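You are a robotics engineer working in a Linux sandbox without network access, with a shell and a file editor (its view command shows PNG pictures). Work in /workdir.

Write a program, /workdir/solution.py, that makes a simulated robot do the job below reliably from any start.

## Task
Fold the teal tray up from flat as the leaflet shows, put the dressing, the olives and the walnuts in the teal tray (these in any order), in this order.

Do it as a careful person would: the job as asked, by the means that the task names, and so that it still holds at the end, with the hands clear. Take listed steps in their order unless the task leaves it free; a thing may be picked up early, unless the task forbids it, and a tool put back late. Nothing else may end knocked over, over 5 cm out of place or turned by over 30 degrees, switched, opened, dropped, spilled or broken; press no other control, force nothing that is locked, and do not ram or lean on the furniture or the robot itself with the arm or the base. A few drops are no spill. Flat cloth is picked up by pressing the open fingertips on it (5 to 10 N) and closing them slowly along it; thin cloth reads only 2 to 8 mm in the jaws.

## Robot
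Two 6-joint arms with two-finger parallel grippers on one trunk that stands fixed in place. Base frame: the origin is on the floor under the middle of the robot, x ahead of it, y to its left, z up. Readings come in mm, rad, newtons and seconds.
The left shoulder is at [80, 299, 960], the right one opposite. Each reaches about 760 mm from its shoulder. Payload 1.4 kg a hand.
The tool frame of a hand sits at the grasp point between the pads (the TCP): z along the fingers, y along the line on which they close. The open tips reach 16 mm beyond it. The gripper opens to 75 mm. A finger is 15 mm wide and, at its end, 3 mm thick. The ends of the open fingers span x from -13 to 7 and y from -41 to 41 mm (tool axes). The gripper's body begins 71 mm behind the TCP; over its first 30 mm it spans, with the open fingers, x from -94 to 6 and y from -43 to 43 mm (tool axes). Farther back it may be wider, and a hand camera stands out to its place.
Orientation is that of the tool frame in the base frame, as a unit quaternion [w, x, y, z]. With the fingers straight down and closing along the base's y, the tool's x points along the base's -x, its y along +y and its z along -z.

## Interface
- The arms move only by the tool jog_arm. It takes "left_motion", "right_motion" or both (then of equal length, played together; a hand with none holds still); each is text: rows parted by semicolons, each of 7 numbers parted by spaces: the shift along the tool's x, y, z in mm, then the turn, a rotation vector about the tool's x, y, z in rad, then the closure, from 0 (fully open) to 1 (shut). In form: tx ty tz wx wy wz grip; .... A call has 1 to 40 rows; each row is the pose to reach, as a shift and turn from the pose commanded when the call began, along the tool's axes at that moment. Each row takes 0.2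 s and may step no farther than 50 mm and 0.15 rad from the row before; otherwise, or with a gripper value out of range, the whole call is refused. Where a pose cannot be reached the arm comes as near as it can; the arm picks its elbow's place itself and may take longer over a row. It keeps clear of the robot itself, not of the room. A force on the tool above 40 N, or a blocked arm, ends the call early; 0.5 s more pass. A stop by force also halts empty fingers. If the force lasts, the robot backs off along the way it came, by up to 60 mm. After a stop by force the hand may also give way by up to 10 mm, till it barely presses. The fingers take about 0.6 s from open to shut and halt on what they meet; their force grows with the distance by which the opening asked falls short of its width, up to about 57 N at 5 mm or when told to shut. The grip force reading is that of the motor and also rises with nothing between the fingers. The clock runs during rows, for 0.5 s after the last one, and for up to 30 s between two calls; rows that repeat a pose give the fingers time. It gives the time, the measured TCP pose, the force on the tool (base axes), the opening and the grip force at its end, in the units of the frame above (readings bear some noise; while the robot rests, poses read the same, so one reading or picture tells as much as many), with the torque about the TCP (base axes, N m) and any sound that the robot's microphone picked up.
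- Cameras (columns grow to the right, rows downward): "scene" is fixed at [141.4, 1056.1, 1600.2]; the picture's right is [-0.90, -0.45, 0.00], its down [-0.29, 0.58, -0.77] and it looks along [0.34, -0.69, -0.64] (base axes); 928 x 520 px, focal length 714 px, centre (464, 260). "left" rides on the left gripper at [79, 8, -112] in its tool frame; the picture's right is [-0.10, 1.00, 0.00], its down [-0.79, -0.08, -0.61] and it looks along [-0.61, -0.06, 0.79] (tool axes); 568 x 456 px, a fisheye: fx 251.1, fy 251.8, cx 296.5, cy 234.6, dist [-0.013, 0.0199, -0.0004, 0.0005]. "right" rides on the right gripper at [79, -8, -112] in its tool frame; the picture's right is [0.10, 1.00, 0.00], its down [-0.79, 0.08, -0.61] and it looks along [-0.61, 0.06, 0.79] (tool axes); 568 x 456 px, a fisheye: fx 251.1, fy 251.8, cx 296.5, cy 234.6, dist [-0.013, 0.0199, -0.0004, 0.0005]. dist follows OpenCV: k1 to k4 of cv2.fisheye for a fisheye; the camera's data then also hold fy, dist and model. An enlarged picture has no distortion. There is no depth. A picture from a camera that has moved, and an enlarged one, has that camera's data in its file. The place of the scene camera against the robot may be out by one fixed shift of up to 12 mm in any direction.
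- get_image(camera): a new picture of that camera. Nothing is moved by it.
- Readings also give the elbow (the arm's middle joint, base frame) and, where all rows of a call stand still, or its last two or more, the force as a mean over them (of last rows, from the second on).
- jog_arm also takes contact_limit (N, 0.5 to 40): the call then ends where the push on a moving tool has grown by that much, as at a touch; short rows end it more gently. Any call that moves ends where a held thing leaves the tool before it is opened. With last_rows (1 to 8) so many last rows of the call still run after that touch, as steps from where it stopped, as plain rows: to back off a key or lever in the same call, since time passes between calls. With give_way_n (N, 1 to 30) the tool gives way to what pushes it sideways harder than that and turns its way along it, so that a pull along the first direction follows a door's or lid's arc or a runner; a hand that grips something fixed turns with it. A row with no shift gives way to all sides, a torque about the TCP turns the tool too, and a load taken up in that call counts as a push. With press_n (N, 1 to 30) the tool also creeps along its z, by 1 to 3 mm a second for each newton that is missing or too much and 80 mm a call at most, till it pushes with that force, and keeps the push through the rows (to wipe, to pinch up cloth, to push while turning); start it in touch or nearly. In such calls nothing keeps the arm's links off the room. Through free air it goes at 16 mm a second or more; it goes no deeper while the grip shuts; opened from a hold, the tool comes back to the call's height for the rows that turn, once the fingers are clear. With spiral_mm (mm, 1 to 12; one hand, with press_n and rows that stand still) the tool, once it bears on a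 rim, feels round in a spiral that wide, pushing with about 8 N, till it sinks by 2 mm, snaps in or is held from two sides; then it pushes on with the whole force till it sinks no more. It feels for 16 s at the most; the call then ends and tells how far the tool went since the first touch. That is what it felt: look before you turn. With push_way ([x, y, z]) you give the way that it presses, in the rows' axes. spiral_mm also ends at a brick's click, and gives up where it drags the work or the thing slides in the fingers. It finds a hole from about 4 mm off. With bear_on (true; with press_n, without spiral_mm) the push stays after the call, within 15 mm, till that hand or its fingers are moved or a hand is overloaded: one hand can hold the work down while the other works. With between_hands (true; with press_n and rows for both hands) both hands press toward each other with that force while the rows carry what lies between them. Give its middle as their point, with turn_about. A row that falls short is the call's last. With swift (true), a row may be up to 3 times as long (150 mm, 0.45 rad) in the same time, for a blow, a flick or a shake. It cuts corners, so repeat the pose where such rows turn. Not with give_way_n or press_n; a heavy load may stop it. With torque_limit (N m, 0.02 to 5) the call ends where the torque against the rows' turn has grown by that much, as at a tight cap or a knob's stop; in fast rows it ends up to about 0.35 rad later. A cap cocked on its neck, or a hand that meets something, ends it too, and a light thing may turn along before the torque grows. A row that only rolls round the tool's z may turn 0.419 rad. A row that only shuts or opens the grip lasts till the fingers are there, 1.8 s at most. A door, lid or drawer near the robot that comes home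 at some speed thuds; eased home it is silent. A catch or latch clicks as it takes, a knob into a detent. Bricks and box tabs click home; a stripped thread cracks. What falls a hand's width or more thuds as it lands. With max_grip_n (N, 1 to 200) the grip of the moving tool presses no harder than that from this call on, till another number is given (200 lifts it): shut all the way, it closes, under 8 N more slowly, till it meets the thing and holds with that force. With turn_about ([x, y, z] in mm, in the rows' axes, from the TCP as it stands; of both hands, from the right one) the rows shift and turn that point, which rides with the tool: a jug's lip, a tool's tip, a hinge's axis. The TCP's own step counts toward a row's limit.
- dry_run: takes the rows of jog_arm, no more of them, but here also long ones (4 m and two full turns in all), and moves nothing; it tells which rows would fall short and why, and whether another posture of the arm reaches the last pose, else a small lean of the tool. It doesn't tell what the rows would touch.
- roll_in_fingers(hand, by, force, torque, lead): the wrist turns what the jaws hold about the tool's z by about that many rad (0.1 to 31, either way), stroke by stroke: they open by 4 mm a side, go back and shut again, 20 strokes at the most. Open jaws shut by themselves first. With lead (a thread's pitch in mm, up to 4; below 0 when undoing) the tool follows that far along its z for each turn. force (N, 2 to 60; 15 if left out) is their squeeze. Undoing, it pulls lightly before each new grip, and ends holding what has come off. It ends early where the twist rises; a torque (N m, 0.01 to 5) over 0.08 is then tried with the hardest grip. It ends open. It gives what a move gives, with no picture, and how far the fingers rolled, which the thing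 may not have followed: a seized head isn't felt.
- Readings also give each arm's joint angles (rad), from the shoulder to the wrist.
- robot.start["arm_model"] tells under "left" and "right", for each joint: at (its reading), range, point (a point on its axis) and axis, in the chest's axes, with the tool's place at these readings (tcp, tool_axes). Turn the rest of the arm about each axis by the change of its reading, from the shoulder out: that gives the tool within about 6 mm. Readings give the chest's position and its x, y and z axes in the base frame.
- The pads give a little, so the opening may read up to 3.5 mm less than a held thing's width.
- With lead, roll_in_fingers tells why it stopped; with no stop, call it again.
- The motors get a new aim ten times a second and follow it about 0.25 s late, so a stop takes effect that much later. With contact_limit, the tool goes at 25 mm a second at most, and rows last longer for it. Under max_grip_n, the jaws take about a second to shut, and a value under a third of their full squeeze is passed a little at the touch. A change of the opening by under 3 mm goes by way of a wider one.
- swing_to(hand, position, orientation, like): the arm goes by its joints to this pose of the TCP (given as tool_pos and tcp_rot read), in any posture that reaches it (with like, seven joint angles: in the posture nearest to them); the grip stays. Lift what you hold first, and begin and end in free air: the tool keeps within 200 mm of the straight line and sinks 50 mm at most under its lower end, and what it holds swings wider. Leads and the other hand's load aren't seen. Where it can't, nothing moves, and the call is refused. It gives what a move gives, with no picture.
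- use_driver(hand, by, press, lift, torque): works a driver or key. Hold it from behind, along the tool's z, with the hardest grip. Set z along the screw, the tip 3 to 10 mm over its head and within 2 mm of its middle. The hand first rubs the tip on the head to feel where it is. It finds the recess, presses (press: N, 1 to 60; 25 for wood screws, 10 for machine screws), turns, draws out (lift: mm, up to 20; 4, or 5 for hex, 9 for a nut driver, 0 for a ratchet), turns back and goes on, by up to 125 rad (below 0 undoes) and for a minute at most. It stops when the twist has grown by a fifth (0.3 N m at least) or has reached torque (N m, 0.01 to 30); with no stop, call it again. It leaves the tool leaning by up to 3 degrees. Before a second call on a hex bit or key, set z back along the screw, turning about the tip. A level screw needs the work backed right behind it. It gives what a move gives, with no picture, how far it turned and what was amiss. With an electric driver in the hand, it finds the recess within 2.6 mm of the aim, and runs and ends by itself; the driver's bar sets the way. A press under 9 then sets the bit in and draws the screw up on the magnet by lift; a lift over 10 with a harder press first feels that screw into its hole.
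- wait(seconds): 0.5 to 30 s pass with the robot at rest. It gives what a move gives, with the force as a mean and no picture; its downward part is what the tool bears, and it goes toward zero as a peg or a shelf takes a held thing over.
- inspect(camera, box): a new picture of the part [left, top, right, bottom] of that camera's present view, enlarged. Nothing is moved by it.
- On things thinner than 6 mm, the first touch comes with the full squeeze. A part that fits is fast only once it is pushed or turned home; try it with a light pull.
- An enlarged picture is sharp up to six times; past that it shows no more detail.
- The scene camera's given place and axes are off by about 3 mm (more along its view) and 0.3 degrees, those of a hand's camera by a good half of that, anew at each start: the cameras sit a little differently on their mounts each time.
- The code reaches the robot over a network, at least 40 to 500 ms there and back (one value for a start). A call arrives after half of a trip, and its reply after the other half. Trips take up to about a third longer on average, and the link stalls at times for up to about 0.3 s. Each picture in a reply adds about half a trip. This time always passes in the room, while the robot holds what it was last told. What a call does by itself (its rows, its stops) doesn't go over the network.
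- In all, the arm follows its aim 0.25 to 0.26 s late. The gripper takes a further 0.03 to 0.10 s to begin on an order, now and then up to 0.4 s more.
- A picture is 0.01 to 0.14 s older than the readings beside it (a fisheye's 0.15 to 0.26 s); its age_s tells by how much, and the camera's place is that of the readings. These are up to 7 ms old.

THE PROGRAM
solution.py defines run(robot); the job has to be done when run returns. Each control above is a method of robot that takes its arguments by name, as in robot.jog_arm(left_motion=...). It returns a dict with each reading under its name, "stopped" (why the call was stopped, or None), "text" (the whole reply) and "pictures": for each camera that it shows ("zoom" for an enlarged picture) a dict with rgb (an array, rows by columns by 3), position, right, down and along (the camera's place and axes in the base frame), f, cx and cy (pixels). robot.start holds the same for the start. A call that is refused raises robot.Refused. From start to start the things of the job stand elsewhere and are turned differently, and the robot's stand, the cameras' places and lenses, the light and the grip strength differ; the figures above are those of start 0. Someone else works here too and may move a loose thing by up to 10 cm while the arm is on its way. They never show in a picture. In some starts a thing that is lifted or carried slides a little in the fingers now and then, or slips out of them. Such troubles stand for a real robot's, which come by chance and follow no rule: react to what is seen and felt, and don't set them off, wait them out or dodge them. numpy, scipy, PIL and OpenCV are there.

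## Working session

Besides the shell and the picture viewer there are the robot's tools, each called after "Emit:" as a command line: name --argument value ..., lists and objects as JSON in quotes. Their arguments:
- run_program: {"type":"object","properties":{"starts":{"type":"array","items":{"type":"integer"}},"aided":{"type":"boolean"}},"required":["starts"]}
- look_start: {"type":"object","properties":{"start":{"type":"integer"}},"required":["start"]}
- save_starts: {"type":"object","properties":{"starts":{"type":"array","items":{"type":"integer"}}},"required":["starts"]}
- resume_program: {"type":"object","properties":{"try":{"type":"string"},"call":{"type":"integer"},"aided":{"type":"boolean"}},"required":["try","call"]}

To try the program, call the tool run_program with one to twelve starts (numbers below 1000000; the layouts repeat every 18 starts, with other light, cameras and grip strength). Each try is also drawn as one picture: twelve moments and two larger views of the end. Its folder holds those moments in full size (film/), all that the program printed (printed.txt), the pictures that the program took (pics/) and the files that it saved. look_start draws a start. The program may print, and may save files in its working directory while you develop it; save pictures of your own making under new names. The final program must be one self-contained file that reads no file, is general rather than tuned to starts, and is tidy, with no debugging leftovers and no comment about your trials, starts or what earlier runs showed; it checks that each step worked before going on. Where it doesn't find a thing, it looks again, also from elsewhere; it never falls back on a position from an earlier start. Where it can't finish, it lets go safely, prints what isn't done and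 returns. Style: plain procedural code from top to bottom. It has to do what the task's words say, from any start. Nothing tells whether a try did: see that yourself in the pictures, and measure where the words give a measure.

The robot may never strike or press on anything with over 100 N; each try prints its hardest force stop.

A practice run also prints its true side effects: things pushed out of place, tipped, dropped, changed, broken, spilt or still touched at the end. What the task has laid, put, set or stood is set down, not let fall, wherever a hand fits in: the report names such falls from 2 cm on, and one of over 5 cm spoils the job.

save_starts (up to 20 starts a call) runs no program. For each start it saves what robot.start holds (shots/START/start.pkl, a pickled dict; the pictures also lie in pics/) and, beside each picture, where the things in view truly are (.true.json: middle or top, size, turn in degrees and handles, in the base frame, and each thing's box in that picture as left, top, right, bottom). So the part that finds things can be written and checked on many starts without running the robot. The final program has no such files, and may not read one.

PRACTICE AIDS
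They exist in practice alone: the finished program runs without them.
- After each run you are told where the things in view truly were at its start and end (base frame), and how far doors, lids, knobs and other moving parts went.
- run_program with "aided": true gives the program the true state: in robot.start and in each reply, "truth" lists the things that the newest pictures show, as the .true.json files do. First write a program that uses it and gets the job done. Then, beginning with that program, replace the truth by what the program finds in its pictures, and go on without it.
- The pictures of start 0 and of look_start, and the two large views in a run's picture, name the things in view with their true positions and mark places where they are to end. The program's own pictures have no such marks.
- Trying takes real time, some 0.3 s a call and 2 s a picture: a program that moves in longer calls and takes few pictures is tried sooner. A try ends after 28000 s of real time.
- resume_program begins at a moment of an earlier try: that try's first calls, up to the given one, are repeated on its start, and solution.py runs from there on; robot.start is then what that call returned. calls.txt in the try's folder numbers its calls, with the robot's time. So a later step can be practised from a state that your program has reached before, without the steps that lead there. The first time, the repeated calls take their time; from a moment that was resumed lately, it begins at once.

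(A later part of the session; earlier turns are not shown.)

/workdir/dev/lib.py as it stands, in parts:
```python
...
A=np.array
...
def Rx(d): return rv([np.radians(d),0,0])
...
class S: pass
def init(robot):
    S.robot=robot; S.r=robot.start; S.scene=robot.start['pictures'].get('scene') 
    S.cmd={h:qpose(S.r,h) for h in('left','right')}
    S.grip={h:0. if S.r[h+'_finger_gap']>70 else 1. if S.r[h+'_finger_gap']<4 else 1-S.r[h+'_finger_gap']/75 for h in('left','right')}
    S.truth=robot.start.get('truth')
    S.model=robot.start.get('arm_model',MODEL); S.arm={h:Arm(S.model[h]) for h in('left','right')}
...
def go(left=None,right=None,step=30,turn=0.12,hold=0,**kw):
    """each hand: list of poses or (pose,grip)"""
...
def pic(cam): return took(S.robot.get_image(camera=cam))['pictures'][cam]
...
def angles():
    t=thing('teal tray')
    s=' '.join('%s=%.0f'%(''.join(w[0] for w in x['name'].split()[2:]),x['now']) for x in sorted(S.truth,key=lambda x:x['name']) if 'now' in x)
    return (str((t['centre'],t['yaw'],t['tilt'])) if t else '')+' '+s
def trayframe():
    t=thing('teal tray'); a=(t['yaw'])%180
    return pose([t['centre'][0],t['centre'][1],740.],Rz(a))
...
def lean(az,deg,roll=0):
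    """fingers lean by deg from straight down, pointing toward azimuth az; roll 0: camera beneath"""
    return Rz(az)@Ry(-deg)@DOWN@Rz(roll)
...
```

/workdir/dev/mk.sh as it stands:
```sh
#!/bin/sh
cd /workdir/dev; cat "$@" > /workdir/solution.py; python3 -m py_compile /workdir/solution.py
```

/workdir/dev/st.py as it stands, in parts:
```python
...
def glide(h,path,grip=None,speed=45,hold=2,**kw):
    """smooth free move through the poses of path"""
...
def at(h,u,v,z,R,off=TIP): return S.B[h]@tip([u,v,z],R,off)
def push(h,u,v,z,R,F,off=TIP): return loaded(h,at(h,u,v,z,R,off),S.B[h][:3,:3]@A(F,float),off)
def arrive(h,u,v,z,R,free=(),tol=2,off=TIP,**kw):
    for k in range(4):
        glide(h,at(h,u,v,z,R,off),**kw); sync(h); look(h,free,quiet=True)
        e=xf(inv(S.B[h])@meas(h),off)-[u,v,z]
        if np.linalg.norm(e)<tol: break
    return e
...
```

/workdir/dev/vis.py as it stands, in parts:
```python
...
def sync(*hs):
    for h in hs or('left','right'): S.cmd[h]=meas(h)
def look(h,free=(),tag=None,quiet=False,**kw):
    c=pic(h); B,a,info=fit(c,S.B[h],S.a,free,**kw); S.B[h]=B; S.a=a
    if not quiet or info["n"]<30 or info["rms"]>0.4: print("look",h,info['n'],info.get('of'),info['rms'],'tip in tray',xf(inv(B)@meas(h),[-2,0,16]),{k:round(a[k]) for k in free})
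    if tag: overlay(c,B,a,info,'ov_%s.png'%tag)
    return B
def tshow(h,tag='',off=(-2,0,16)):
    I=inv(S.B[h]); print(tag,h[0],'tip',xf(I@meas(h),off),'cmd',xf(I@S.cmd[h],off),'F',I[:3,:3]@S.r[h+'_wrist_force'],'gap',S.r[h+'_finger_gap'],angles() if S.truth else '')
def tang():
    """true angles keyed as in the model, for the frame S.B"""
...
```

```bash
cd /workdir/dev; cat st.py w.py e19.py e20.py col.py
```

```text
TIP=A([-2,0,16.])
def glide(h,path,grip=None,speed=45,hold=2,**kw):
    """smooth free move through the poses of path"""
    path=[S.cmd[h]]+(path if isinstance(path,list) else [path])
    L=np.r_[0,np.cumsum([max(np.linalg.norm(b[:3,3]-a[:3,3]),330*np.linalg.norm(lg(a[:3,:3].T@b[:3,:3])),1e-3) for a,b in zip(path,path[1:])])]
    n=int(np.ceil(L[-1]*1.5/speed))+1; rows=[]
    for f in np.arange(1,n+1)/n:
        s=L[-1]*f*f*(3-2*f); i=min(np.searchsorted(L,s,'right')-1,len(path)-2)
        rows.append((interp(path[i],path[i+1],(s-L[i])/(L[i+1]-L[i])),S.grip[h] if grip is None else grip))
    return go(**{h:rows},step=49,turn=0.148,hold=hold,**kw)
def at(h,u,v,z,R,off=TIP): return S.B[h]@tip([u,v,z],R,off)
def push(h,u,v,z,R,F,off=TIP): return loaded(h,at(h,u,v,z,R,off),S.B[h][:3,:3]@A(F,float),off)
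def arrive(h,u,v,z,R,free=(),tol=2,off=TIP,**kw):
    for k in range(4):
        glide(h,at(h,u,v,z,R,off),**kw); sync(h); look(h,free,quiet=True)
        e=xf(inv(S.B[h])@meas(h),off)-[u,v,z]
        if np.linalg.norm(e)<tol: break
    return e
def yaw(B): return np.degrees(np.arctan2(B[1,0],B[0,0]))
def drag(goal):
    h='left'
    for k in range(3):
        B=S.B[h]; p=xf(B,[150,0,0]); r=np.hypot(p[0]-60,p[1]-300)
        R=lean(-90,np.clip((r-380)/4.5,0,35))
        glide(h,at(h,150,0,70,R),grip=0.08); sync(h); look(h,quiet=True)
        arrive(h,150,0,12,R,tol=3); B=S.B[h]
        d=goal[:2]-B[:2,3]; a=90-yaw(B); print('drag',d,a)
        if np.linalg.norm(d)<12 and abs(a)<4: break
        go(left=[at(h,150,0,1.5,R),push(h,150,0,1.5,R,[0,0,-10])],step=5,hold=1); tshow(h)
        n=int(max(np.linalg.norm(d)/14,abs(a)/3.5))+2; rows=[]
        for f in np.arange(1,n+1)/n:
            f=f*f*(3-2*f); S.B[h]=pose(B[:3,3]+np.r_[d*f,0],Rz(a*f)@B[:3,:3]); rows.append(push(h,150,0,1.5,R,[0,0,-10]))
        go(left=rows,hold=1); tshow(h)
        go(left=[at(h,150,0,1.5,R),at(h,150,0,30,R)],step=10)
    glide(h,at(h,150,0,90,R),grip=1)
def hold(u,v,R,F=28):
    h='right'
    arrive(h,u,v,50,R,tol=30,grip=1); arrive(h,u,v,10,R,tol=4)
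    go(right=[at(h,u,v,1.5,R)]+[push(h,u,v,1.5,R,[0,0,-F*f]) for f in(0.2,0.45,0.7,1)],step=40,hold=1); tshow(h,'hold')
def wallarc(s,u,R,angles,H,r=42,low=0):
    rows=[]
    for a in angles:
        c,n=np.cos(np.radians(a)),np.sin(np.radians(a)); Fc=min(a/5,2.5+a/60)
        rows.append(push('left',u,s*(46+r*c+2.3),r*n-low,R,[0,s*(-H*c-Fc*n),-H*n+Fc*c]))
    return rows
SIDE={'left':-1,'right':1}
OTHER={'left':'right','right':'left'}
OFF=A([4,0,16.5])
W=[('wall',1),('wall',-1)]
def both(f,**kw): return go(left=f('left',-1),right=f('right',1),**kw)
def cs(a): return np.cos(np.radians(a)),np.sin(np.radians(a))
def posture(): return {'left':lean(180,22),'right':lean(0 if yaw(S.B['left'])<125 else 180,22)}
def bend(h,H=8,N=22,top=55):
    """the other hand holds its wall flat, h swings the rest of the blank up about that wall's crease"""
    R=posture(); o=OTHER[h]; s=SIDE[h]; a0=S.a.get(('wall',s),0)
    arrive(o,0,-s*64,8,R[o],off=OFF,free=W,tol=3)
    edge=A([92+42*cs(a0)[0],42*cs(a0)[1]]); r=np.linalg.norm(edge); t0=np.degrees(np.arctan2(edge[1],edge[0]))
    low=max(0,edge[1]-9); v0=edge[0]-46
    arrive(h,0,s*(v0+7),low+5,R[h],off=OFF,free=W)
    go(**{o:[at(o,0,-s*64,1.5,R[o],OFF)]+[push(o,0,-s*64,1.5,R[o],[0,s*3*f,-N*f],OFF) for f in(0.3,0.65,1)],
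          h:[at(h,0,s*(v0+6),low+3,R[h],OFF)]*2+[at(h,0,s*(v0+6),low,R[h],OFF),push(h,0,s*(v0+6),low,R[h],[0,0,-4*(low==0)],OFF)]},step=49)
    def arc(a,Hn):
        c,n=cs(a+t0); return push(h,0,s*(r*c-44),r*n-edge[1]+low,R[h],[0,-s*(Hn*c+0.8*n),0],OFF)
    go(**{h:[push(h,0,s*(v0+2),low,R[h],[0,-s*H*f,-3*(low==0)],OFF) for f in(0.5,1,1)]},step=49); tshow(h,'push',OFF)
    go(**{h:[arc(a,H) for a in(0.5,3,8,15,24,33,42,50,55) if a<=top]},step=49); tshow(h,'top',OFF)
    w=tang()[('wall',-s)]
    go(**{h:[arc(top-10,H/2),arc(top-20,0),at(h,0,s*105,55,R[h],OFF)]},step=49)
    go(**{o:[at(o,0,-s*64,1.5,R[o],OFF),at(o,0,-s*64,8,R[o],OFF),at(o,0,-s*66,30,R[o],OFF),at(o,0,-s*100,35,R[o],OFF)]},step=20,hold=1)
    print('rest',angles()[:32]); S.a.update(tang()); sync()
    for k in SIDE: look(k,W,quiet=True)
    return w>30
def crease(s,le=12,w=15):
    h='left'; R0=lean(180,le); k=('wall',s)
    def P(g,phi,z=1.5,N=0):
        R=Rx(s*phi)@R0; y=-s*np.sign(R0[1,1]); off=A([4,y*(g/2+2.2),16.5])
        return push(h,0,s*w,z,R,[0,0,-N],off),1-g/75
    glide(h,P(75,0,70)[0],grip=0); sync(h); look(h,W)
    a0=S.a[k]; w=max(w,46+42*cs(a0)[0]-70)
    glide(h,P(75,3,12)[0]); sync(h); look(h,W)
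    go(left=[P(75,3,5),P(75,3),P(75,3,N=8),P(75,3,N=16)],step=8); tshow(h,'down')
    t=42*cs(a0)[1]-4; rows=[]
    for a in np.linspace(a0,90,7):
        D,z=44-w+42*cs(a)[0],42*cs(a)[1]; L=np.hypot(D,z); phi=min(32,np.degrees(np.arctan2(z,D)-np.arcsin(t/L)))
        rows.append(P(min(75,D*cs(phi)[0]+z*cs(phi)[1]),phi,N=16))
    go(left=rows,turn=0.1,hold=1); tshow(h,'90')
    end=(44-w)/1.7
    for g,N in[(34,18),(end+5,22),(end,26)]:
        go(left=P(g,32,N=N),turn=0.06,hold=2); tshow(h,'g%d'%g)
    pic(h)
    go(left=[P(35,32,N=12),P(62,20,N=8),P(62,20,10),P(62,20,60)],turn=0.1); tshow(h,'free')
    S.a.update(tang()); sync(h); look(h,W,tag='c%d'%s)
def run(robot):
    init(robot)
    B=trayframe(); S.B={'left':B,'right':B}; R=posture()
    for h,s in SIDE.items():
        glide(h,[at(h,-s*30,s*110,150,R[h],OFF)],grip=1); arrive(h,0,s*100,30,R[h],off=OFF,tol=30)
    for h in('right','left'):
        for k in range(4):
            if bend(h): break
        else: return
def rowtext(h,Ts):
    I=inv(S.cmd[h]); L=[]
    for T in Ts:
        D=I@T; L.append(' '.join('%.2f'%v for v in D[:3,3])+' '+' '.join('%.5f'%v for v in lg(D[:3,:3]))+' 1')
    return '; '.join(L)
def run(robot):
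    init(robot); rng=np.random.default_rng(1); out=[]
    go(left=tip([330,300,900],lean(-30,10)),right=tip([330,-300,900],lean(30,10)),hold=2)
    def rand(h,p):
        sg=1 if h=='left' else -1
        for k in range(30):
            az=-sg*rng.uniform(-10,130); R=lean(az,rng.uniform(0,45),rng.choice([0,0,rng.uniform(-110,110)]))
            T=tip(p,R); q,e,m=solve(h,T)
            if e<0.1 and m>0.1: return T
    while len(out)<500:
        p=A([rng.uniform(300,460),rng.uniform(-20,180),rng.uniform(740,830)])
        TL=rand('left',p); TR=rand('right',p+rng.normal(0,1,3)*[60,40,30])
        if TL is None or TR is None: continue
        a=np.radians(rng.uniform(-150,-60)); d=A([np.cos(a),np.sin(a),0])*230; T0=tr(*d)@TR; T1=tr(*(-d*0.3))@TR
        if T0[0,3]<230: continue
        try: t=robot.dry_run(left_motion=rowtext('left',[S.cmd['left'],TL,TL]),right_motion=rowtext('right',[T0,T0,T1]))['text']
        except robot.Refused as e: t='refused '+str(e)
        out.append((TL,T0,T1,t))
    pickle.dump((out,S.model),open('probe.pkl','wb'))
from scipy.spatial import cKDTree
def capsule(p,q,r,d=12):
    p=A(p,float);q=A(q,float);n=max(2,int(np.linalg.norm(q-p)/d)+1)
    return np.c_[np.linspace(p,q,n),np.full(n,r)]
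def handballs(gap=0):
    b=[]
    for s in(1,-1):
        for z,x0,t in[(15,-9,2.4),(8,-14,3.5),(0,-22,5),(-15,-36,8),(-30,-50,13),(-45,-70,20),(-60,-92,26)]:
            b.append(capsule([5.5-t/2,s*(gap/2+t/2),z],[x0+t/2,s*(gap/2+t/2),z],t/2,max(3,t/2)))
    for y in np.linspace(-35,35,6): b.append(capsule([-84,y,-81],[-5,y,-81],12.5))
    b+=[capsule([-44,0,-110],[-44,0,-170],31),capsule([-10,0,-115],[80,0,-128],8,8),[[88,0,-121,23]]]
    return np.concatenate(b)
def balls(h,q,gap=0):
    T,P,X=S.arm[h].fk(q); b=handballs(gap); b=np.c_[xf(T,b[:,:3]),b[:,3]]
    return np.concatenate([b,capsule(P[4]+X[4]*8,P[4]+X[4]*32,38),capsule(P[4]+X[4]*10,P[3],33),capsule(P[3]-X[3]*12,P[3]+X[3]*12,36),capsule(P[3],P[2]+unit(np.cross(X[2],P[3]-P[2]))*50,34),capsule(P[2],P[1],45)])
def clearance(a,b):
    return (np.linalg.norm(a[:,None,:3]-b[None,:,:3],axis=2)-a[:,None,3]-b[None,:,3]).min()
def solve(h,T):
    arm=S.arm[h]; p=xf(T,[-44,0,-166]); a=-np.arctan2(p[1]-arm.pt[0][1],p[0]-60)
    best=None
    for r in(0,1.5,-1.5):
        q,e=arm.ik(T,[a,0.6,1.5,0.8,1.57,r])
        if best is None or e<best[1]: best=q,e
        if e<0.1: break
    q,e=best
    return q,e,np.minimum(q-arm.rng[:,0],arm.rng[:,1]-q).min()

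def brief(h,r):
    q,e,m=r; return 'X' if e>0.5 else 'el%.2f j5 %.2f j6 %.2f j7 %.2f'%(q[2],q[3],q[4],q[5])
def check(TL,TR,gl=0,gr=0):
    a=solve('left',TL); b=solve('right',TR); bl=balls('left',a[0],gl); br=balls('right',b[0],gr)
    return 'L[%s] R[%s] clear %.0f'%(brief('left',a),brief('right',b),clearance(bl,br))
```

View /workdir/start0/pics/000_scene.png

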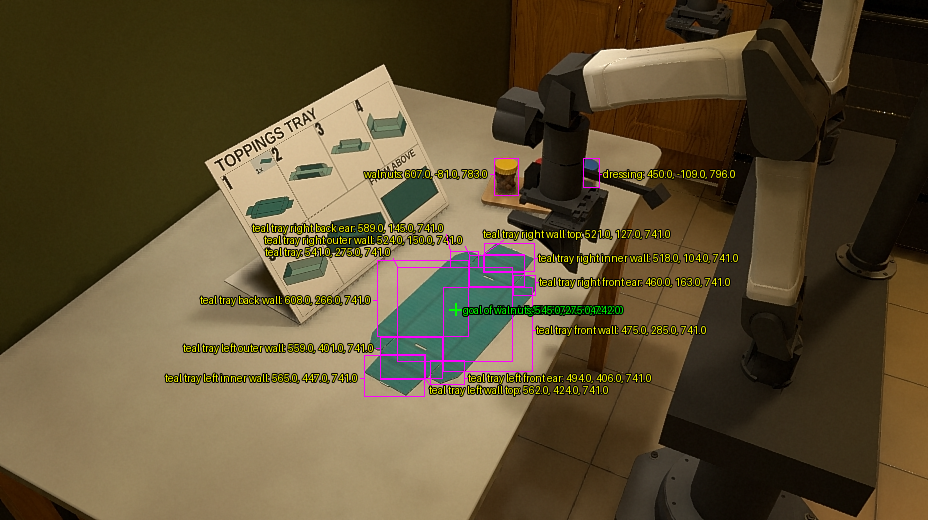

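```bash
cd /workdir; ls shots/2 shots/2/pics; cat shots/2/pics/000_scene.true.json | head -150; ls runs
```

```text
shots/2:
pics
start.pkl

shots/2/pics:
000_left.json
000_left.png
000_left.true.json
000_right.json
000_right.png
000_right.true.json
000_scene.json
000_scene.png
000_scene.true.json
{"time_s": 0.0, "things": [{"name": "teal tray", "centre": [413.0, 118.0, 741.0], "size": [211.0, 92.0, 2.0], "yaw": -82.0, "tilt": 0, "foot_top_z": [740.0, 742.0], "box": [391, 281, 517, 412]}, {"name": "dressing", "centre": [659.0, -130.0, 796.0], "size": [48.0, 48.0, 88.0], "yaw": -46.0, "tilt": 0, "foot_top_z": [752.0, 840.0], "box": [416, 132, 444, 187]}, {"name": "teal tray inside", "top": [417.0, 118.0, 742.0], "size": [172.0, 66.0], "yaw": -82.0}, {"name": "olives", "centre": [667.0, -209.0, 790.0], "size": [48.0, 48.0, 76.0], "yaw": -38.0, "tilt": 0, "foot_top_z": [752.0, 828.0], "box": [441, 114, 467, 161]}, {"name": "walnuts", "centre": [675.0, -289.0, 783.0], "size": [48.0, 48.0, 62.0], "yaw": -30.0, "tilt": 0, "foot_top_z": [752.0, 814.0], "box": [463, 99, 489, 139]}, {"name": "teal tray front wall", "centre": [347.0, 109.0, 741.0], "moves": "turns", "axis": [-0.14, 0.99, 0.0], "pivot": [368.0, 112.0, 741.0], "now": -0.0, "shut_open": [90.0, 0.0], "box": [450, 304, 542, 425]}, {"name": "teal tray left front ear", "centre": [332.0, 230.0, 741.0], "handles": [[334.0, 246.0, 741.0]], "moves": "turns", "axis": [0.99, 0.14, 0.0], "pivot": [333.0, 211.0, 741.0], "now": 0.0, "shut_open": [90.0, 0.0], "box": [437, 412, 476, 445]}, {"name": "teal tray right front ear", "centre": [365.0, -12.0, 741.0], "handles": [[371.0, -27.0, 741.0]], "moves": "turns", "axis": [-0.99, -0.14, 0.0], "pivot": [361.0, 6.0, 741.0], "now": 0.0, "shut_open": [90.0, 0.0], "box": [518, 287, 544,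 314]}, {"name": "teal tray left outer wall", "centre": [396.0, 244.0, 741.0], "moves": "turns", "axis": [0.99, 0.14, 0.0], "pivot": [399.0, 223.0, 741.0], "now": 0.0, "shut_open": [90.0, 0.0], "box": [373, 384, 449, 439]}, {"name": "teal tray right outer wall", "centre": [431.0, -8.0, 741.0], "moves": "turns", "axis": [-0.99, -0.14, 0.0], "pivot": [428.0, 13.0, 741.0], "now": 0.0, "shut_open": [90.0, 0.0], "box": [464, 263, 529, 303]}, {"name": "teal tray left wall top", "centre": [393.0, 267.0, 741.0], "moves": "turns", "axis": [0.99, 0.14, 0.0], "pivot": [393.0, 264.0, 741.0], "now": -0.0, "shut_open": [90.0, 0.0], "box": [373, 408, 431, 441]}, {"name": "teal tray right wall top", "centre": [434.0, -31.0, 741.0], "moves": "turns", "axis": [-0.99, -0.14, 0.0], "pivot": [434.0, -29.0, 741.0], "now": -0.0, "shut_open": [90.0, 0.0], "box": [478, 262, 528, 284]}, {"name": "teal tray back wall", "centre": [480.0, 127.0, 741.0], "moves": "turns", "axis": [0.14, -0.99, 0.0], "pivot": [459.0, 124.0, 741.0], "now": -0.0, "shut_open": [90.0, 0.0], "box": [367, 272, 464, 382]}, {"name": "teal tray left inner wall", "centre": [390.0, 289.0, 741.0], "handles": [[388.0, 302.0, 741.0]], "moves": "turns", "axis": [0.99, 0.14, 0.0], "pivot": [393.0, 269.0, 741.0], "now": -0.0, "shut_open": [90.0, 0.0], "box": [357, 411, 429, 466]}, {"name": "teal tray right inner wall", "centre": [437.0, -53.0, 741.0], "handles": [[439.0, -66.0, 741.0]], "moves": "turns", "axis": [-0.99, -0.14, 0.0], "pivot": [434.0, -33.0, 741.0], "now": -0.0, "shut_open": [90.0, 0.0], "box": [480, 246, 538, 282]}, {"name": "teal tray left back ear", "centre": [461.0, 248.0, 741.0], "handles": [[456.0, 262.0, 741.0]], "moves": "turns", "axis": [0.99, 0.14, 0.0], "pivot": [466.0, 230.0, 741.0], "now": 0.0, "shut_open":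 [90.0, 0.0], "box": [360, 370, 390, 404]}]}002_start12
003_start12
004_start2
005_start2
006_start2
007_start2
008_start2
009_start2
010_start2
011_start2
012_start2
013_start2
014_start2
015_start2
016_start2
017_start2
018_start2
019_start2
020_start17
021_start17
022_start17
022_start2
023_start17
024_start2
025_start2
026_start2
027_start10
027_start17
027_start2
028_start2
029_start2
030_start4
031_start10
031_start17
031_start2
032_start10
033_start0
```

```bash
cd /workdir/dev; cat > w.py <<'EOF'
SIDE={'left':-1,'right':1}
OTHER={'left':'right','right':'left'}
OFF=A([4,0,16.5])
W=[('wall',1),('wall',-1)]
def cs(a): return np.cos(np.radians(a)),np.sin(np.radians(a))
def side(h,d): return lean(90+90*-SIDE[h],d)
def bend(h,H=6,N=24,top=50):
    """the other hand holds its wall flat, h swings the rest of the blank up about that wall's crease"""
    o=OTHER[h]; s=SIDE[h]; a0=S.a.get(('wall',s),0); R={h:side(h,28),o:side(o,36)}; u=-s*60
    glide(h,at(h,u,s*100,45,R[h],OFF),grip=1)
    arrive(o,0,-s*64,45,R[o],off=OFF,free=W,tol=30,grip=1)
    arrive(o,0,-s*64,8,R[o],off=OFF,free=W,tol=3)
    edge=A([92+42*cs(a0)[0],42*cs(a0)[1]]); r=np.linalg.norm(edge); t0=np.degrees(np.arctan2(edge[1],edge[0]))
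    low=max(0,edge[1]-9); v0=edge[0]-46
    sync(h); look(h,W,quiet=True)
    arrive(h,u,s*(v0+8),low+6,R[h],off=OFF,free=W)
    go(**{o:[at(o,0,-s*64,1.5,R[o],OFF)]+[push(o,0,-s*64,1.5,R[o],[0,s*3*f,-N*f],OFF) for f in(0.3,0.65,1)],
          h:[at(h,u,s*(v0+7),low+3,R[h],OFF)]*2+[at(h,u,s*(v0+7),low,R[h],OFF),push(h,u,s*(v0+7),low,R[h],[0,0,-8*(low==0)],OFF)]},step=49); tshow(h,'down',OFF)
    def arc(a,Hn):
        c,n=cs(a+t0); return push(h,u,s*(r*c-44),r*n-edge[1]+low,R[h],[0,-s*(Hn*c+0.8*n),0],OFF)
    go(**{h:[push(h,u,s*(v0+2),low,R[h],[0,-s*Hn,-Nn*(low==0)],OFF) for Hn,Nn in[(4,7),(8,7),(10,6),(10,5),(8,4)]]},step=49); tshow(h,'push',OFF)
    go(**{h:[arc(a,H) for a in(0.5,3,8,15,24,33,42,50,55) if a<=top]},step=49); tshow(h,'top',OFF)
    w=tang()[('wall',-s)]
    go(**{h:[arc(top-10,H/2),arc(top-20,0),at(h,u,s*105,55,R[h],OFF)]},step=49)
    go(**{o:[at(o,0,-s*64,1.5,R[o],OFF),at(o,0,-s*64,8,R[o],OFF),at(o,0,-s*66,30,R[o],OFF),at(o,s*40,-s*100,45,R[o],OFF)]},step=20,hold=1)
    print('rest',angles()[:32]); S.a.update(tang()); sync()
    for k in SIDE: look(k,W,quiet=True)
    return w>30
def crease(s,le=12,w=15):
    h='left'; R0=lean(180,le); k=('wall',s)
    def P(g,phi,z=1.5,N=0):
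        R=Rx(s*phi)@R0; y=-s*np.sign(R0[1,1]); off=A([4,y*(g/2+2.2),16.5])
        return push(h,0,s*w,z,R,[0,0,-N],off),1-g/75
    glide(h,P(75,0,70)[0],grip=0); sync(h); look(h,W)
    a0=S.a[k]; w=max(w,46+42*cs(a0)[0]-70)
    glide(h,P(75,3,12)[0]); sync(h); look(h,W)
    go(left=[P(75,3,5),P(75,3),P(75,3,N=8),P(75,3,N=16)],step=8); tshow(h,'down')
    t=42*cs(a0)[1]-4; rows=[]
    for a in np.linspace(a0,90,7):
        D,z=44-w+42*cs(a)[0],42*cs(a)[1]; L=np.hypot(D,z); phi=min(32,np.degrees(np.arctan2(z,D)-np.arcsin(t/L)))
        rows.append(P(min(75,D*cs(phi)[0]+z*cs(phi)[1]),phi,N=16))
    go(left=rows,turn=0.1,hold=1); tshow(h,'90')
    end=(44-w)/1.7
    for g,N in[(34,18),(end+5,22),(end,26)]:
        go(left=P(g,32,N=N),turn=0.06,hold=2); tshow(h,'g%d'%g)
    pic(h)
    go(left=[P(35,32,N=12),P(62,20,N=8),P(62,20,10),P(62,20,60)],turn=0.1); tshow(h,'free')
    S.a.update(tang()); sync(h); look(h,W,tag='c%d'%s)
EOF
cat > e21.py <<'EOF'
def run(robot):
    init(robot)
    B=trayframe(); S.B={'left':B,'right':B}
    for h,s in SIDE.items():
        glide(h,[at(h,-s*80,s*110,150,side(h,28),OFF)],grip=1); sync(h); look(h)
    for h in('right','left'):
        for k in range(3):
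            if bend(h): break
        else: return
EOF
./mk.sh lib.py vis.py st.py w.py e21.py
```

```text
(no output)
```

Emit:
run_program --starts '[2,10]' --aided true

```text
start 2: the program ran to its end; ended at 86 s after 78 calls; force stops 0; side effects: none; picture: runs/034_start2/film.png
truly, at the start (base frame, mm): teal tray middle [413.0, 118.0, 741.0], turned -82.0 degrees; dressing middle [659.0, -130.0, 796.0], turned -46.0 degrees; teal tray inside top [417.0, 118.0, 742.0], turned -82.0 degrees; olives middle [667.0, -209.0, 790.0], turned -38.0 degrees; walnuts middle [675.0, -289.0, 783.0], turned -30.0 degrees; teal tray front wall middle [347.0, 109.0, 741.0], turned to -0.0 degrees (shut 90.0, open 0.0); teal tray left front ear middle [332.0, 230.0, 741.0], turned to 0.0 degrees (shut 90.0, open 0.0); teal tray right front ear middle [365.0, -12.0, 741.0], turned to 0.0 degrees (shut 90.0, open 0.0); teal tray left outer wall middle [396.0, 244.0, 741.0], turned to 0.0 degrees (shut 90.0, open 0.0); teal tray right outer wall middle [431.0, -8.0, 741.0], turned to 0.0 degrees (shut 90.0, open 0.0); teal tray left wall top middle [393.0, 267.0, 741.0], turned to -0.0 degrees (shut 90.0, open 0.0); teal tray right wall top middle [434.0, -31.0, 741.0], turned to -0.0 degrees (shut 90.0, open 0.0); teal tray back wall middle [480.0, 127.0, 741.0], turned to -0.0 degrees (shut 90.0, open 0.0); teal tray left inner wall middle [390.0, 289.0, 741.0], turned to -0.0 degrees (shut 90.0, open 0.0); teal tray right inner wall middle [437.0, -53.0, 741.0], turned to -0.0 degrees (shut 90.0, open 0.0); teal tray left back ear middle [461.0, 248.0, 741.0], turned to 0.0 degrees (shut 90.0, open 0.0)
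truly, at the end (base frame, mm): teal tray middle [415.0, 117.0, 741.0], turned -82.0 degrees; dressing middle [659.0, -130.0, 796.0], turned -46.0 degrees; teal tray inside top [419.0, 117.0, 742.0], turned -82.0 degrees; olives middle [667.0, -209.0, 790.0], turned -38.0 degrees; walnuts middle [675.0, -289.0, 783.0], turned -30.0 degrees; teal tray front wall middle [349.0, 107.0, 747.0], turned to 16.9 degrees (shut 90.0, open 0.0); teal tray left back ear middle [460.0, 247.0, 749.0], turned to 0.5 degrees (shut 90.0, open 0.0); teal tray back wall middle [479.0, 126.0, 750.0], turned to 23.8 degrees (shut 90.0, open 0.0); teal tray right front ear middle [369.0, -14.0, 747.0], turned to 0.5 degrees (shut 90.0, open 0.0); teal tray left outer wall middle [397.0, 242.0, 741.0], turned to 0.6 degrees (shut 90.0, open 0.0); teal tray right outer wall middle [433.0, -9.0, 741.0], turned to 0.7 degrees (shut 90.0, open 0.0); teal tray left wall top middle [393.0, 265.0, 741.0], turned to -0.0 degrees (shut 90.0, open 0.0); teal tray right wall top middle [437.0, -32.0, 742.0], turned to -0.0 degrees (shut 90.0, open 0.0); teal tray left inner wall middle [390.0, 288.0, 742.0], turned to -0.0 degrees (shut 90.0, open 0.0); teal tray right inner wall middle [440.0, -55.0, 742.0], turned to -0.0 degrees (shut 90.0, open 0.0); teal tray left front ear middle [333.0, 229.0, 747.0], turned to 0.3 degrees (shut 90.0, open 0.0)
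truly, parts that move: teal tray front wall turns from 90 (shut) to 0 (open) degrees: -0 at the start, -0.1 to 46.2 on the way, 16.9 at the end; teal tray left front ear turns from 90 (shut) to 0 (open) degrees: 0 at the start, 0 to 0.3 on the way, 0.3 at the end; teal tray right front ear turns from 90 (shut) to 0 (open) degrees: 0 at the start, 0 to 0.5 on the way, 0.5 at the end; teal tray left outer wall turns from 90 (shut) to 0 (open) degrees: 0 at the start, 0 to 0.8 on the way, 0.6 at the end; teal tray right outer wall turns from 90 (shut) to 0 (open) degrees: 0 at the start, 0 to 0.8 on the way, 0.7 at the end; teal tray left wall top turns from 90 (shut) to 0 (open) degrees: -0 at the start, -0 to -0 on the way, -0 at the end; teal tray right wall top turns from 90 (shut) to 0 (open) degrees: -0 at the start, -0 to -0 on the way, -0 at the end; teal tray back wall turns from 90 (shut) to 0 (open) degrees: -0 at the start, -0 to 53.6 on the way, 23.8 at the end
look left 223 223 0.15 tip in tray [  75.3 -109.6  154.4] {}
look right 223 223 0.15 tip in tray [-85.7 111.6 147.8] {}
down r tip [-64.2  96.6  -1.2] cmd [-68.5 100.7  -5.9] F [-1.8  2.6  4.3] gap 0.0 [413, 118, 741] -82 t0| W -0 -0 | +e -0 0 o0 t-0 i? | -e -0 0 o0 t-0 i-0
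push r tip [-66.3  85.2   0. ] cmd [-58.5  59.8   4.3] F [1.5 3.1 2.2] gap 0.0 [414, 118, 741] -82 t0| W -0 -0 | +e -0 0 o0 t-0 i? | -e -0 0 o0 t-0 i-0
top r tip [-56.9  25.2 107.2] cmd [-57.6  23.9 106.1] F [-1.7  3.2  0.3] gap 0.0 [414, 118, 741] -82 t0| W 1 0 | +e -0 0 o0 t-0 i? | -e -0 0 o0 t-0 i-0
rest [414, 117, 741] -82 t0| W 1 0 | 
down r tip [-64.2  97.1  -1.7] cmd [-68.5 100.7  -5.9] F [-0.2  1.3  5.6] gap 0.0 [414, 117, 741] -82 t0| W 1 0 | +e -0 0 o0 t-0 i-0 | -e -0 0 o0 t-0 i-0
push r tip [-65.2  86.4  -0.9] cmd [-58.5  59.8   4.3] F [0.8 1.2 1.7] gap 0.0 [414, 117, 741] -82 t0| W 1 0 | +e -0 0 o0 t-0 i-0 | -e -0 0 o0 t-0 i-0
top r tip [-56.7  23.6 107.7] cmd [-57.7  23.8 106. ] F [-1.1  3.3  0.1] gap 0.0 [415, 118, 749] -82 t11| W 1 11 | +e -0 0 o1 t-0 i-0 | -e -0 0 o1 t-0 i-0
rest [414, 117, 741] -82 t0| W 1 11 |
down r tip [-64.4  95.8  -1.6] cmd [-68.5 100.7  -5.9] F [-1.4  3.1  4.2] gap 0.0 [415, 117, 750] -82 t11| W 1 11 | +e -0 0 o1 t-0 i-0 | -e -0 0 o1 t-0 i-0
push r tip [-65.7  89.2  -0.9] cmd [-58.5  59.8   4.3] F [-2.3 10.   2.6] gap 0.0 [415, 117, 750] -82 t11| W 1 12 | +e -0 0 o1 t-0 i-0 | -e -0 0 o1 t-0 i-0
top r tip [-58.7  26.4 106.5] cmd [-57.6  23.6 105.9] F [-0.7  3.5 -0.5] gap 0.0 [433, 120, 778] -82 t54| W 4 54 | +e -0 0 o1 t-0 i-0 | -e -0 0 o1 t-0 i-0
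rest [415, 117, 741] -82 t0| W 1 20 |
down l tip [ 60.2 -92.4   6.1] cmd [ 60.  -92.3   5.8] F [-0.3  0.3  0.2] gap 0.0 [415, 117, 741] -82 t1| W 0 20 | +e 0 0 o1 t-0 i-0 | -e 0 0 o1 t-0 i-0
push l tip [ 59.8 -87.2   6.1] cmd [ 62.9 -51.4   3.3] F [ 1.4 -5.8  1.8] gap 0.0 [415, 117, 741] -82 t0| W -0 23 | +e 0 0 o1 t-0 i-0 | -e 0 0 o1 t-0 i-0
top l tip [ 57.5 -22.2  98.5] cmd [ 61.6 -11.9  99.6] F [-0.6 -3.8  1.4] gap 0.0 [401, 114, 774] -81 t46| W 46 43 | +e 0 0 o1 t-0 i-0 | -e 0 0 o1 t-0 i-0
rest [415, 117, 741] -82 t0| W 17 24

start 10: the program ran to its end; ended at 76 s after 63 calls; force stops 0; side effects: none; picture: runs/034_start10/film.png
truly, at the start (base frame, mm): teal tray middle [375.0, 18.0, 741.0], turned 94.0 degrees; dressing middle [318.0, -372.0, 796.0], turned 51.0 degrees; teal tray inside top [371.0, 18.0, 742.0], turned 94.0 degrees; olives middle [396.0, -354.0, 790.0], turned 59.0 degrees; walnuts middle [474.0, -336.0, 783.0], turned 67.0 degrees; teal tray back wall middle [308.0, 14.0, 741.0], turned to -0.0 degrees (shut 90.0, open 0.0); teal tray left back ear middle [318.0, -108.0, 741.0], turned to 0.0 degrees (shut 90.0, open 0.0); teal tray right back ear middle [302.0, 136.0, 741.0], turned to 0.0 degrees (shut 90.0, open 0.0); teal tray left outer wall middle [383.0, -108.0, 741.0], turned to 0.0 degrees (shut 90.0, open 0.0); teal tray front wall middle [442.0, 23.0, 741.0], turned to -0.0 degrees (shut 90.0, open 0.0); teal tray right outer wall middle [367.0, 145.0, 741.0], turned to 0.0 degrees (shut 90.0, open 0.0); teal tray left wall top middle [385.0, -132.0, 741.0], turned to -0.0 degrees (shut 90.0, open 0.0); teal tray right wall top middle [365.0, 168.0, 741.0], turned to -0.0 degrees (shut 90.0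, open 0.0); teal tray left inner wall middle [386.0, -154.0, 741.0], turned to -0.0 degrees (shut 90.0, open 0.0); teal tray left front ear middle [448.0, -100.0, 741.0], turned to 0.0 degrees (shut 90.0, open 0.0); teal tray right inner wall middle [364.0, 191.0, 741.0], turned to -0.0 degrees (shut 90.0, open 0.0)
truly, at the end (base frame, mm): teal tray middle [377.0, 18.0, 741.0], turned 94.0 degrees; dressing middle [318.0, -372.0, 796.0], turned 51.0 degrees; teal tray inside top [373.0, 18.0, 742.0], turned 94.0 degrees; olives middle [396.0, -354.0, 790.0], turned 59.0 degrees; teal tray front wall middle [444.0, 23.0, 746.0], turned to 12.6 degrees (shut 90.0, open 0.0); teal tray left back ear middle [321.0, -109.0, 741.0], turned to 0.2 degrees (shut 90.0, open 0.0); teal tray right front ear middle [433.0, 145.0, 745.0], turned to 0.3 degrees (shut 90.0, open 0.0); teal tray back wall middle [310.0, 13.0, 741.0], turned to 0.8 degrees (shut 90.0, open 0.0); tray leaflet middle [568.0, 165.0, 873.0], turned -82.0 degrees; teal tray right outer wall middle [368.0, 145.0, 741.0], turned to 0.7 degrees (shut 90.0, open 0.0); teal tray left outer wall middle [386.0, -109.0, 741.0], turned to 0.7 degrees (shut 90.0, open 0.0); teal tray left wall top middle [388.0, -132.0, 742.0], turned to -0.0 degrees (shut 90.0, open 0.0); teal tray right wall top middle [366.0, 168.0, 742.0], turned to -0.0 degrees (shut 90.0, open 0.0); teal tray left inner wall middle [390.0, -154.0, 742.0], turned to -0.0 degrees (shut 90.0, open 0.0); teal tray right inner wall middle [365.0, 191.0, 742.0], turned to -0.0 degrees (shut 90.0, open 0.0); teal tray left front ear middle [451.0, -99.0, 745.0], turned to 0.3 degrees (shut 90.0, open 0.0)
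truly, parts that move: teal tray back wall turns from 90 (shut) to 0 (open) degrees: -0 at the start, -0.1 to 1.3 on the way, 0.8 at the end; teal tray left back ear turns from 90 (shut) to 0 (open) degrees: 0 at the start, 0 to 0.2 on the way, 0.2 at the end; teal tray right back ear turns from 90 (shut) to 0 (open) degrees: 0 at the start, 0 to 0.2 on the way, 0.2 at the end; teal tray left outer wall turns from 90 (shut) to 0 (open) degrees: 0 at the start, 0 to 0.7 on the way, 0.7 at the end; teal tray front wall turns from 90 (shut) to 0 (open) degrees: -0 at the start, -0.1 to 12.6 on the way, 12.6 at the end; teal tray right outer wall turns from 90 (shut) to 0 (open) degrees: 0 at the start, 0 to 0.7 on the way, 0.7 at the end; teal tray left wall top turns from 90 (shut) to 0 (open) degrees: -0 at the start, -0 to -0 on the way, -0 at the end; teal tray right wall top turns from 90 (shut) to 0 (open) degrees: -0 at the start, -0 to -0 on the way, -0 at the end
look left 73 73 0.16 tip in tray [  77.5 -111.3  155.2] {}
look right 223 223 0.14 tip in tray [-92.3 107.7 148.1] {}
down r tip [-60.7  95.9   1.8] cmd [-68.3 100.1  -4.2] F [ 0.6 -0.5  7.7] gap 0.0 [375, 18, 741] 94 t0| W -0 0 | +e -0 0 o0 t-0 i? | -e -0 0 o0 t-0 i-0
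push r tip [-63.4  85.7   1.7] cmd [-57.   60.    4.6] F [-1.7  6.4  8. ] gap 0.0 [375, 18, 741] 94 t0| W -0 -0 | +e 0 0 o0 t-0 i? | -e 0 0 o0 t-0 i-0
top r tip [-56.5  23.6 107. ] cmd [-56.9  23.9 106.1] F [-0.7  2.4  0. ] gap 0.0 [375, 18, 741] 94 t0| W 1 -0 | +e 0 0 o0 t-0 i? | -e 0 0 o0 t-0 i-0
rest [375, 18, 741] 94 t0| W 1 -0 | +
down r tip [-61.6  95.1   1.7] cmd [-68.3 100.1  -4.2] F [ 0.7 -0.9 11.9] gap 0.0 [375, 18, 741] 94 t0| W 1 0 | +e 0 0 o0 t-0 i-0 | -e 0 0 o0 t-0 i-0
push r tip [-64.6  84.    2. ] cmd [-57.   59.9   4.6] F [-2.4  5.6  1.6] gap 0.0 [376, 18, 741] 94 t0| W 1 0 | +e 0 0 o0 t-0 i-0 | -e 0 0 o0 t-0 i-0
top r tip [-58.1  23.5 108.5] cmd [-56.9  23.4 105.8] F [-0.5  3.1 -1.6] gap 0.0 [376, 18, 741] 94 t0| W 1 -0 | +e 0 0 o0 t-0 i-0 | -e 0 0 o0 t-0 i-0
rest [377, 18, 741] 94 t0| W 1 -0 | +
down r tip [-61.3  95.9   1.2] cmd [-68.2 100.1  -4.1] F [-1.9 -0.4 17.7] gap 0.0 [376, 18, 741] 94 t0| W 1 0 | +e 0 0 o0 t-0 i-0 | -e 0 0 o0 t-0 i-0
push r tip [-63.3  91.6   1. ] cmd [-57.   59.7   4.7] F [-3.   6.  12.5] gap 0.0 [376, 18, 741] 94 t0| W 1 0 | +e 0 0 o0 t-0 i-0 | -e 0 0 o0 t-0 i-0
top r tip [-55.   26.6 105.4] cmd [-57.   23.3 105.8] F [-1.   2.1  0.5] gap 0.0 [377, 18, 751] 94 t12| W 1 12 | +e 0 0 o1 t-0 i-0 | -e 0 0 o1 t-0 i-0
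rest [377, 18, 741] 94 t0| W 1 13 | +
```

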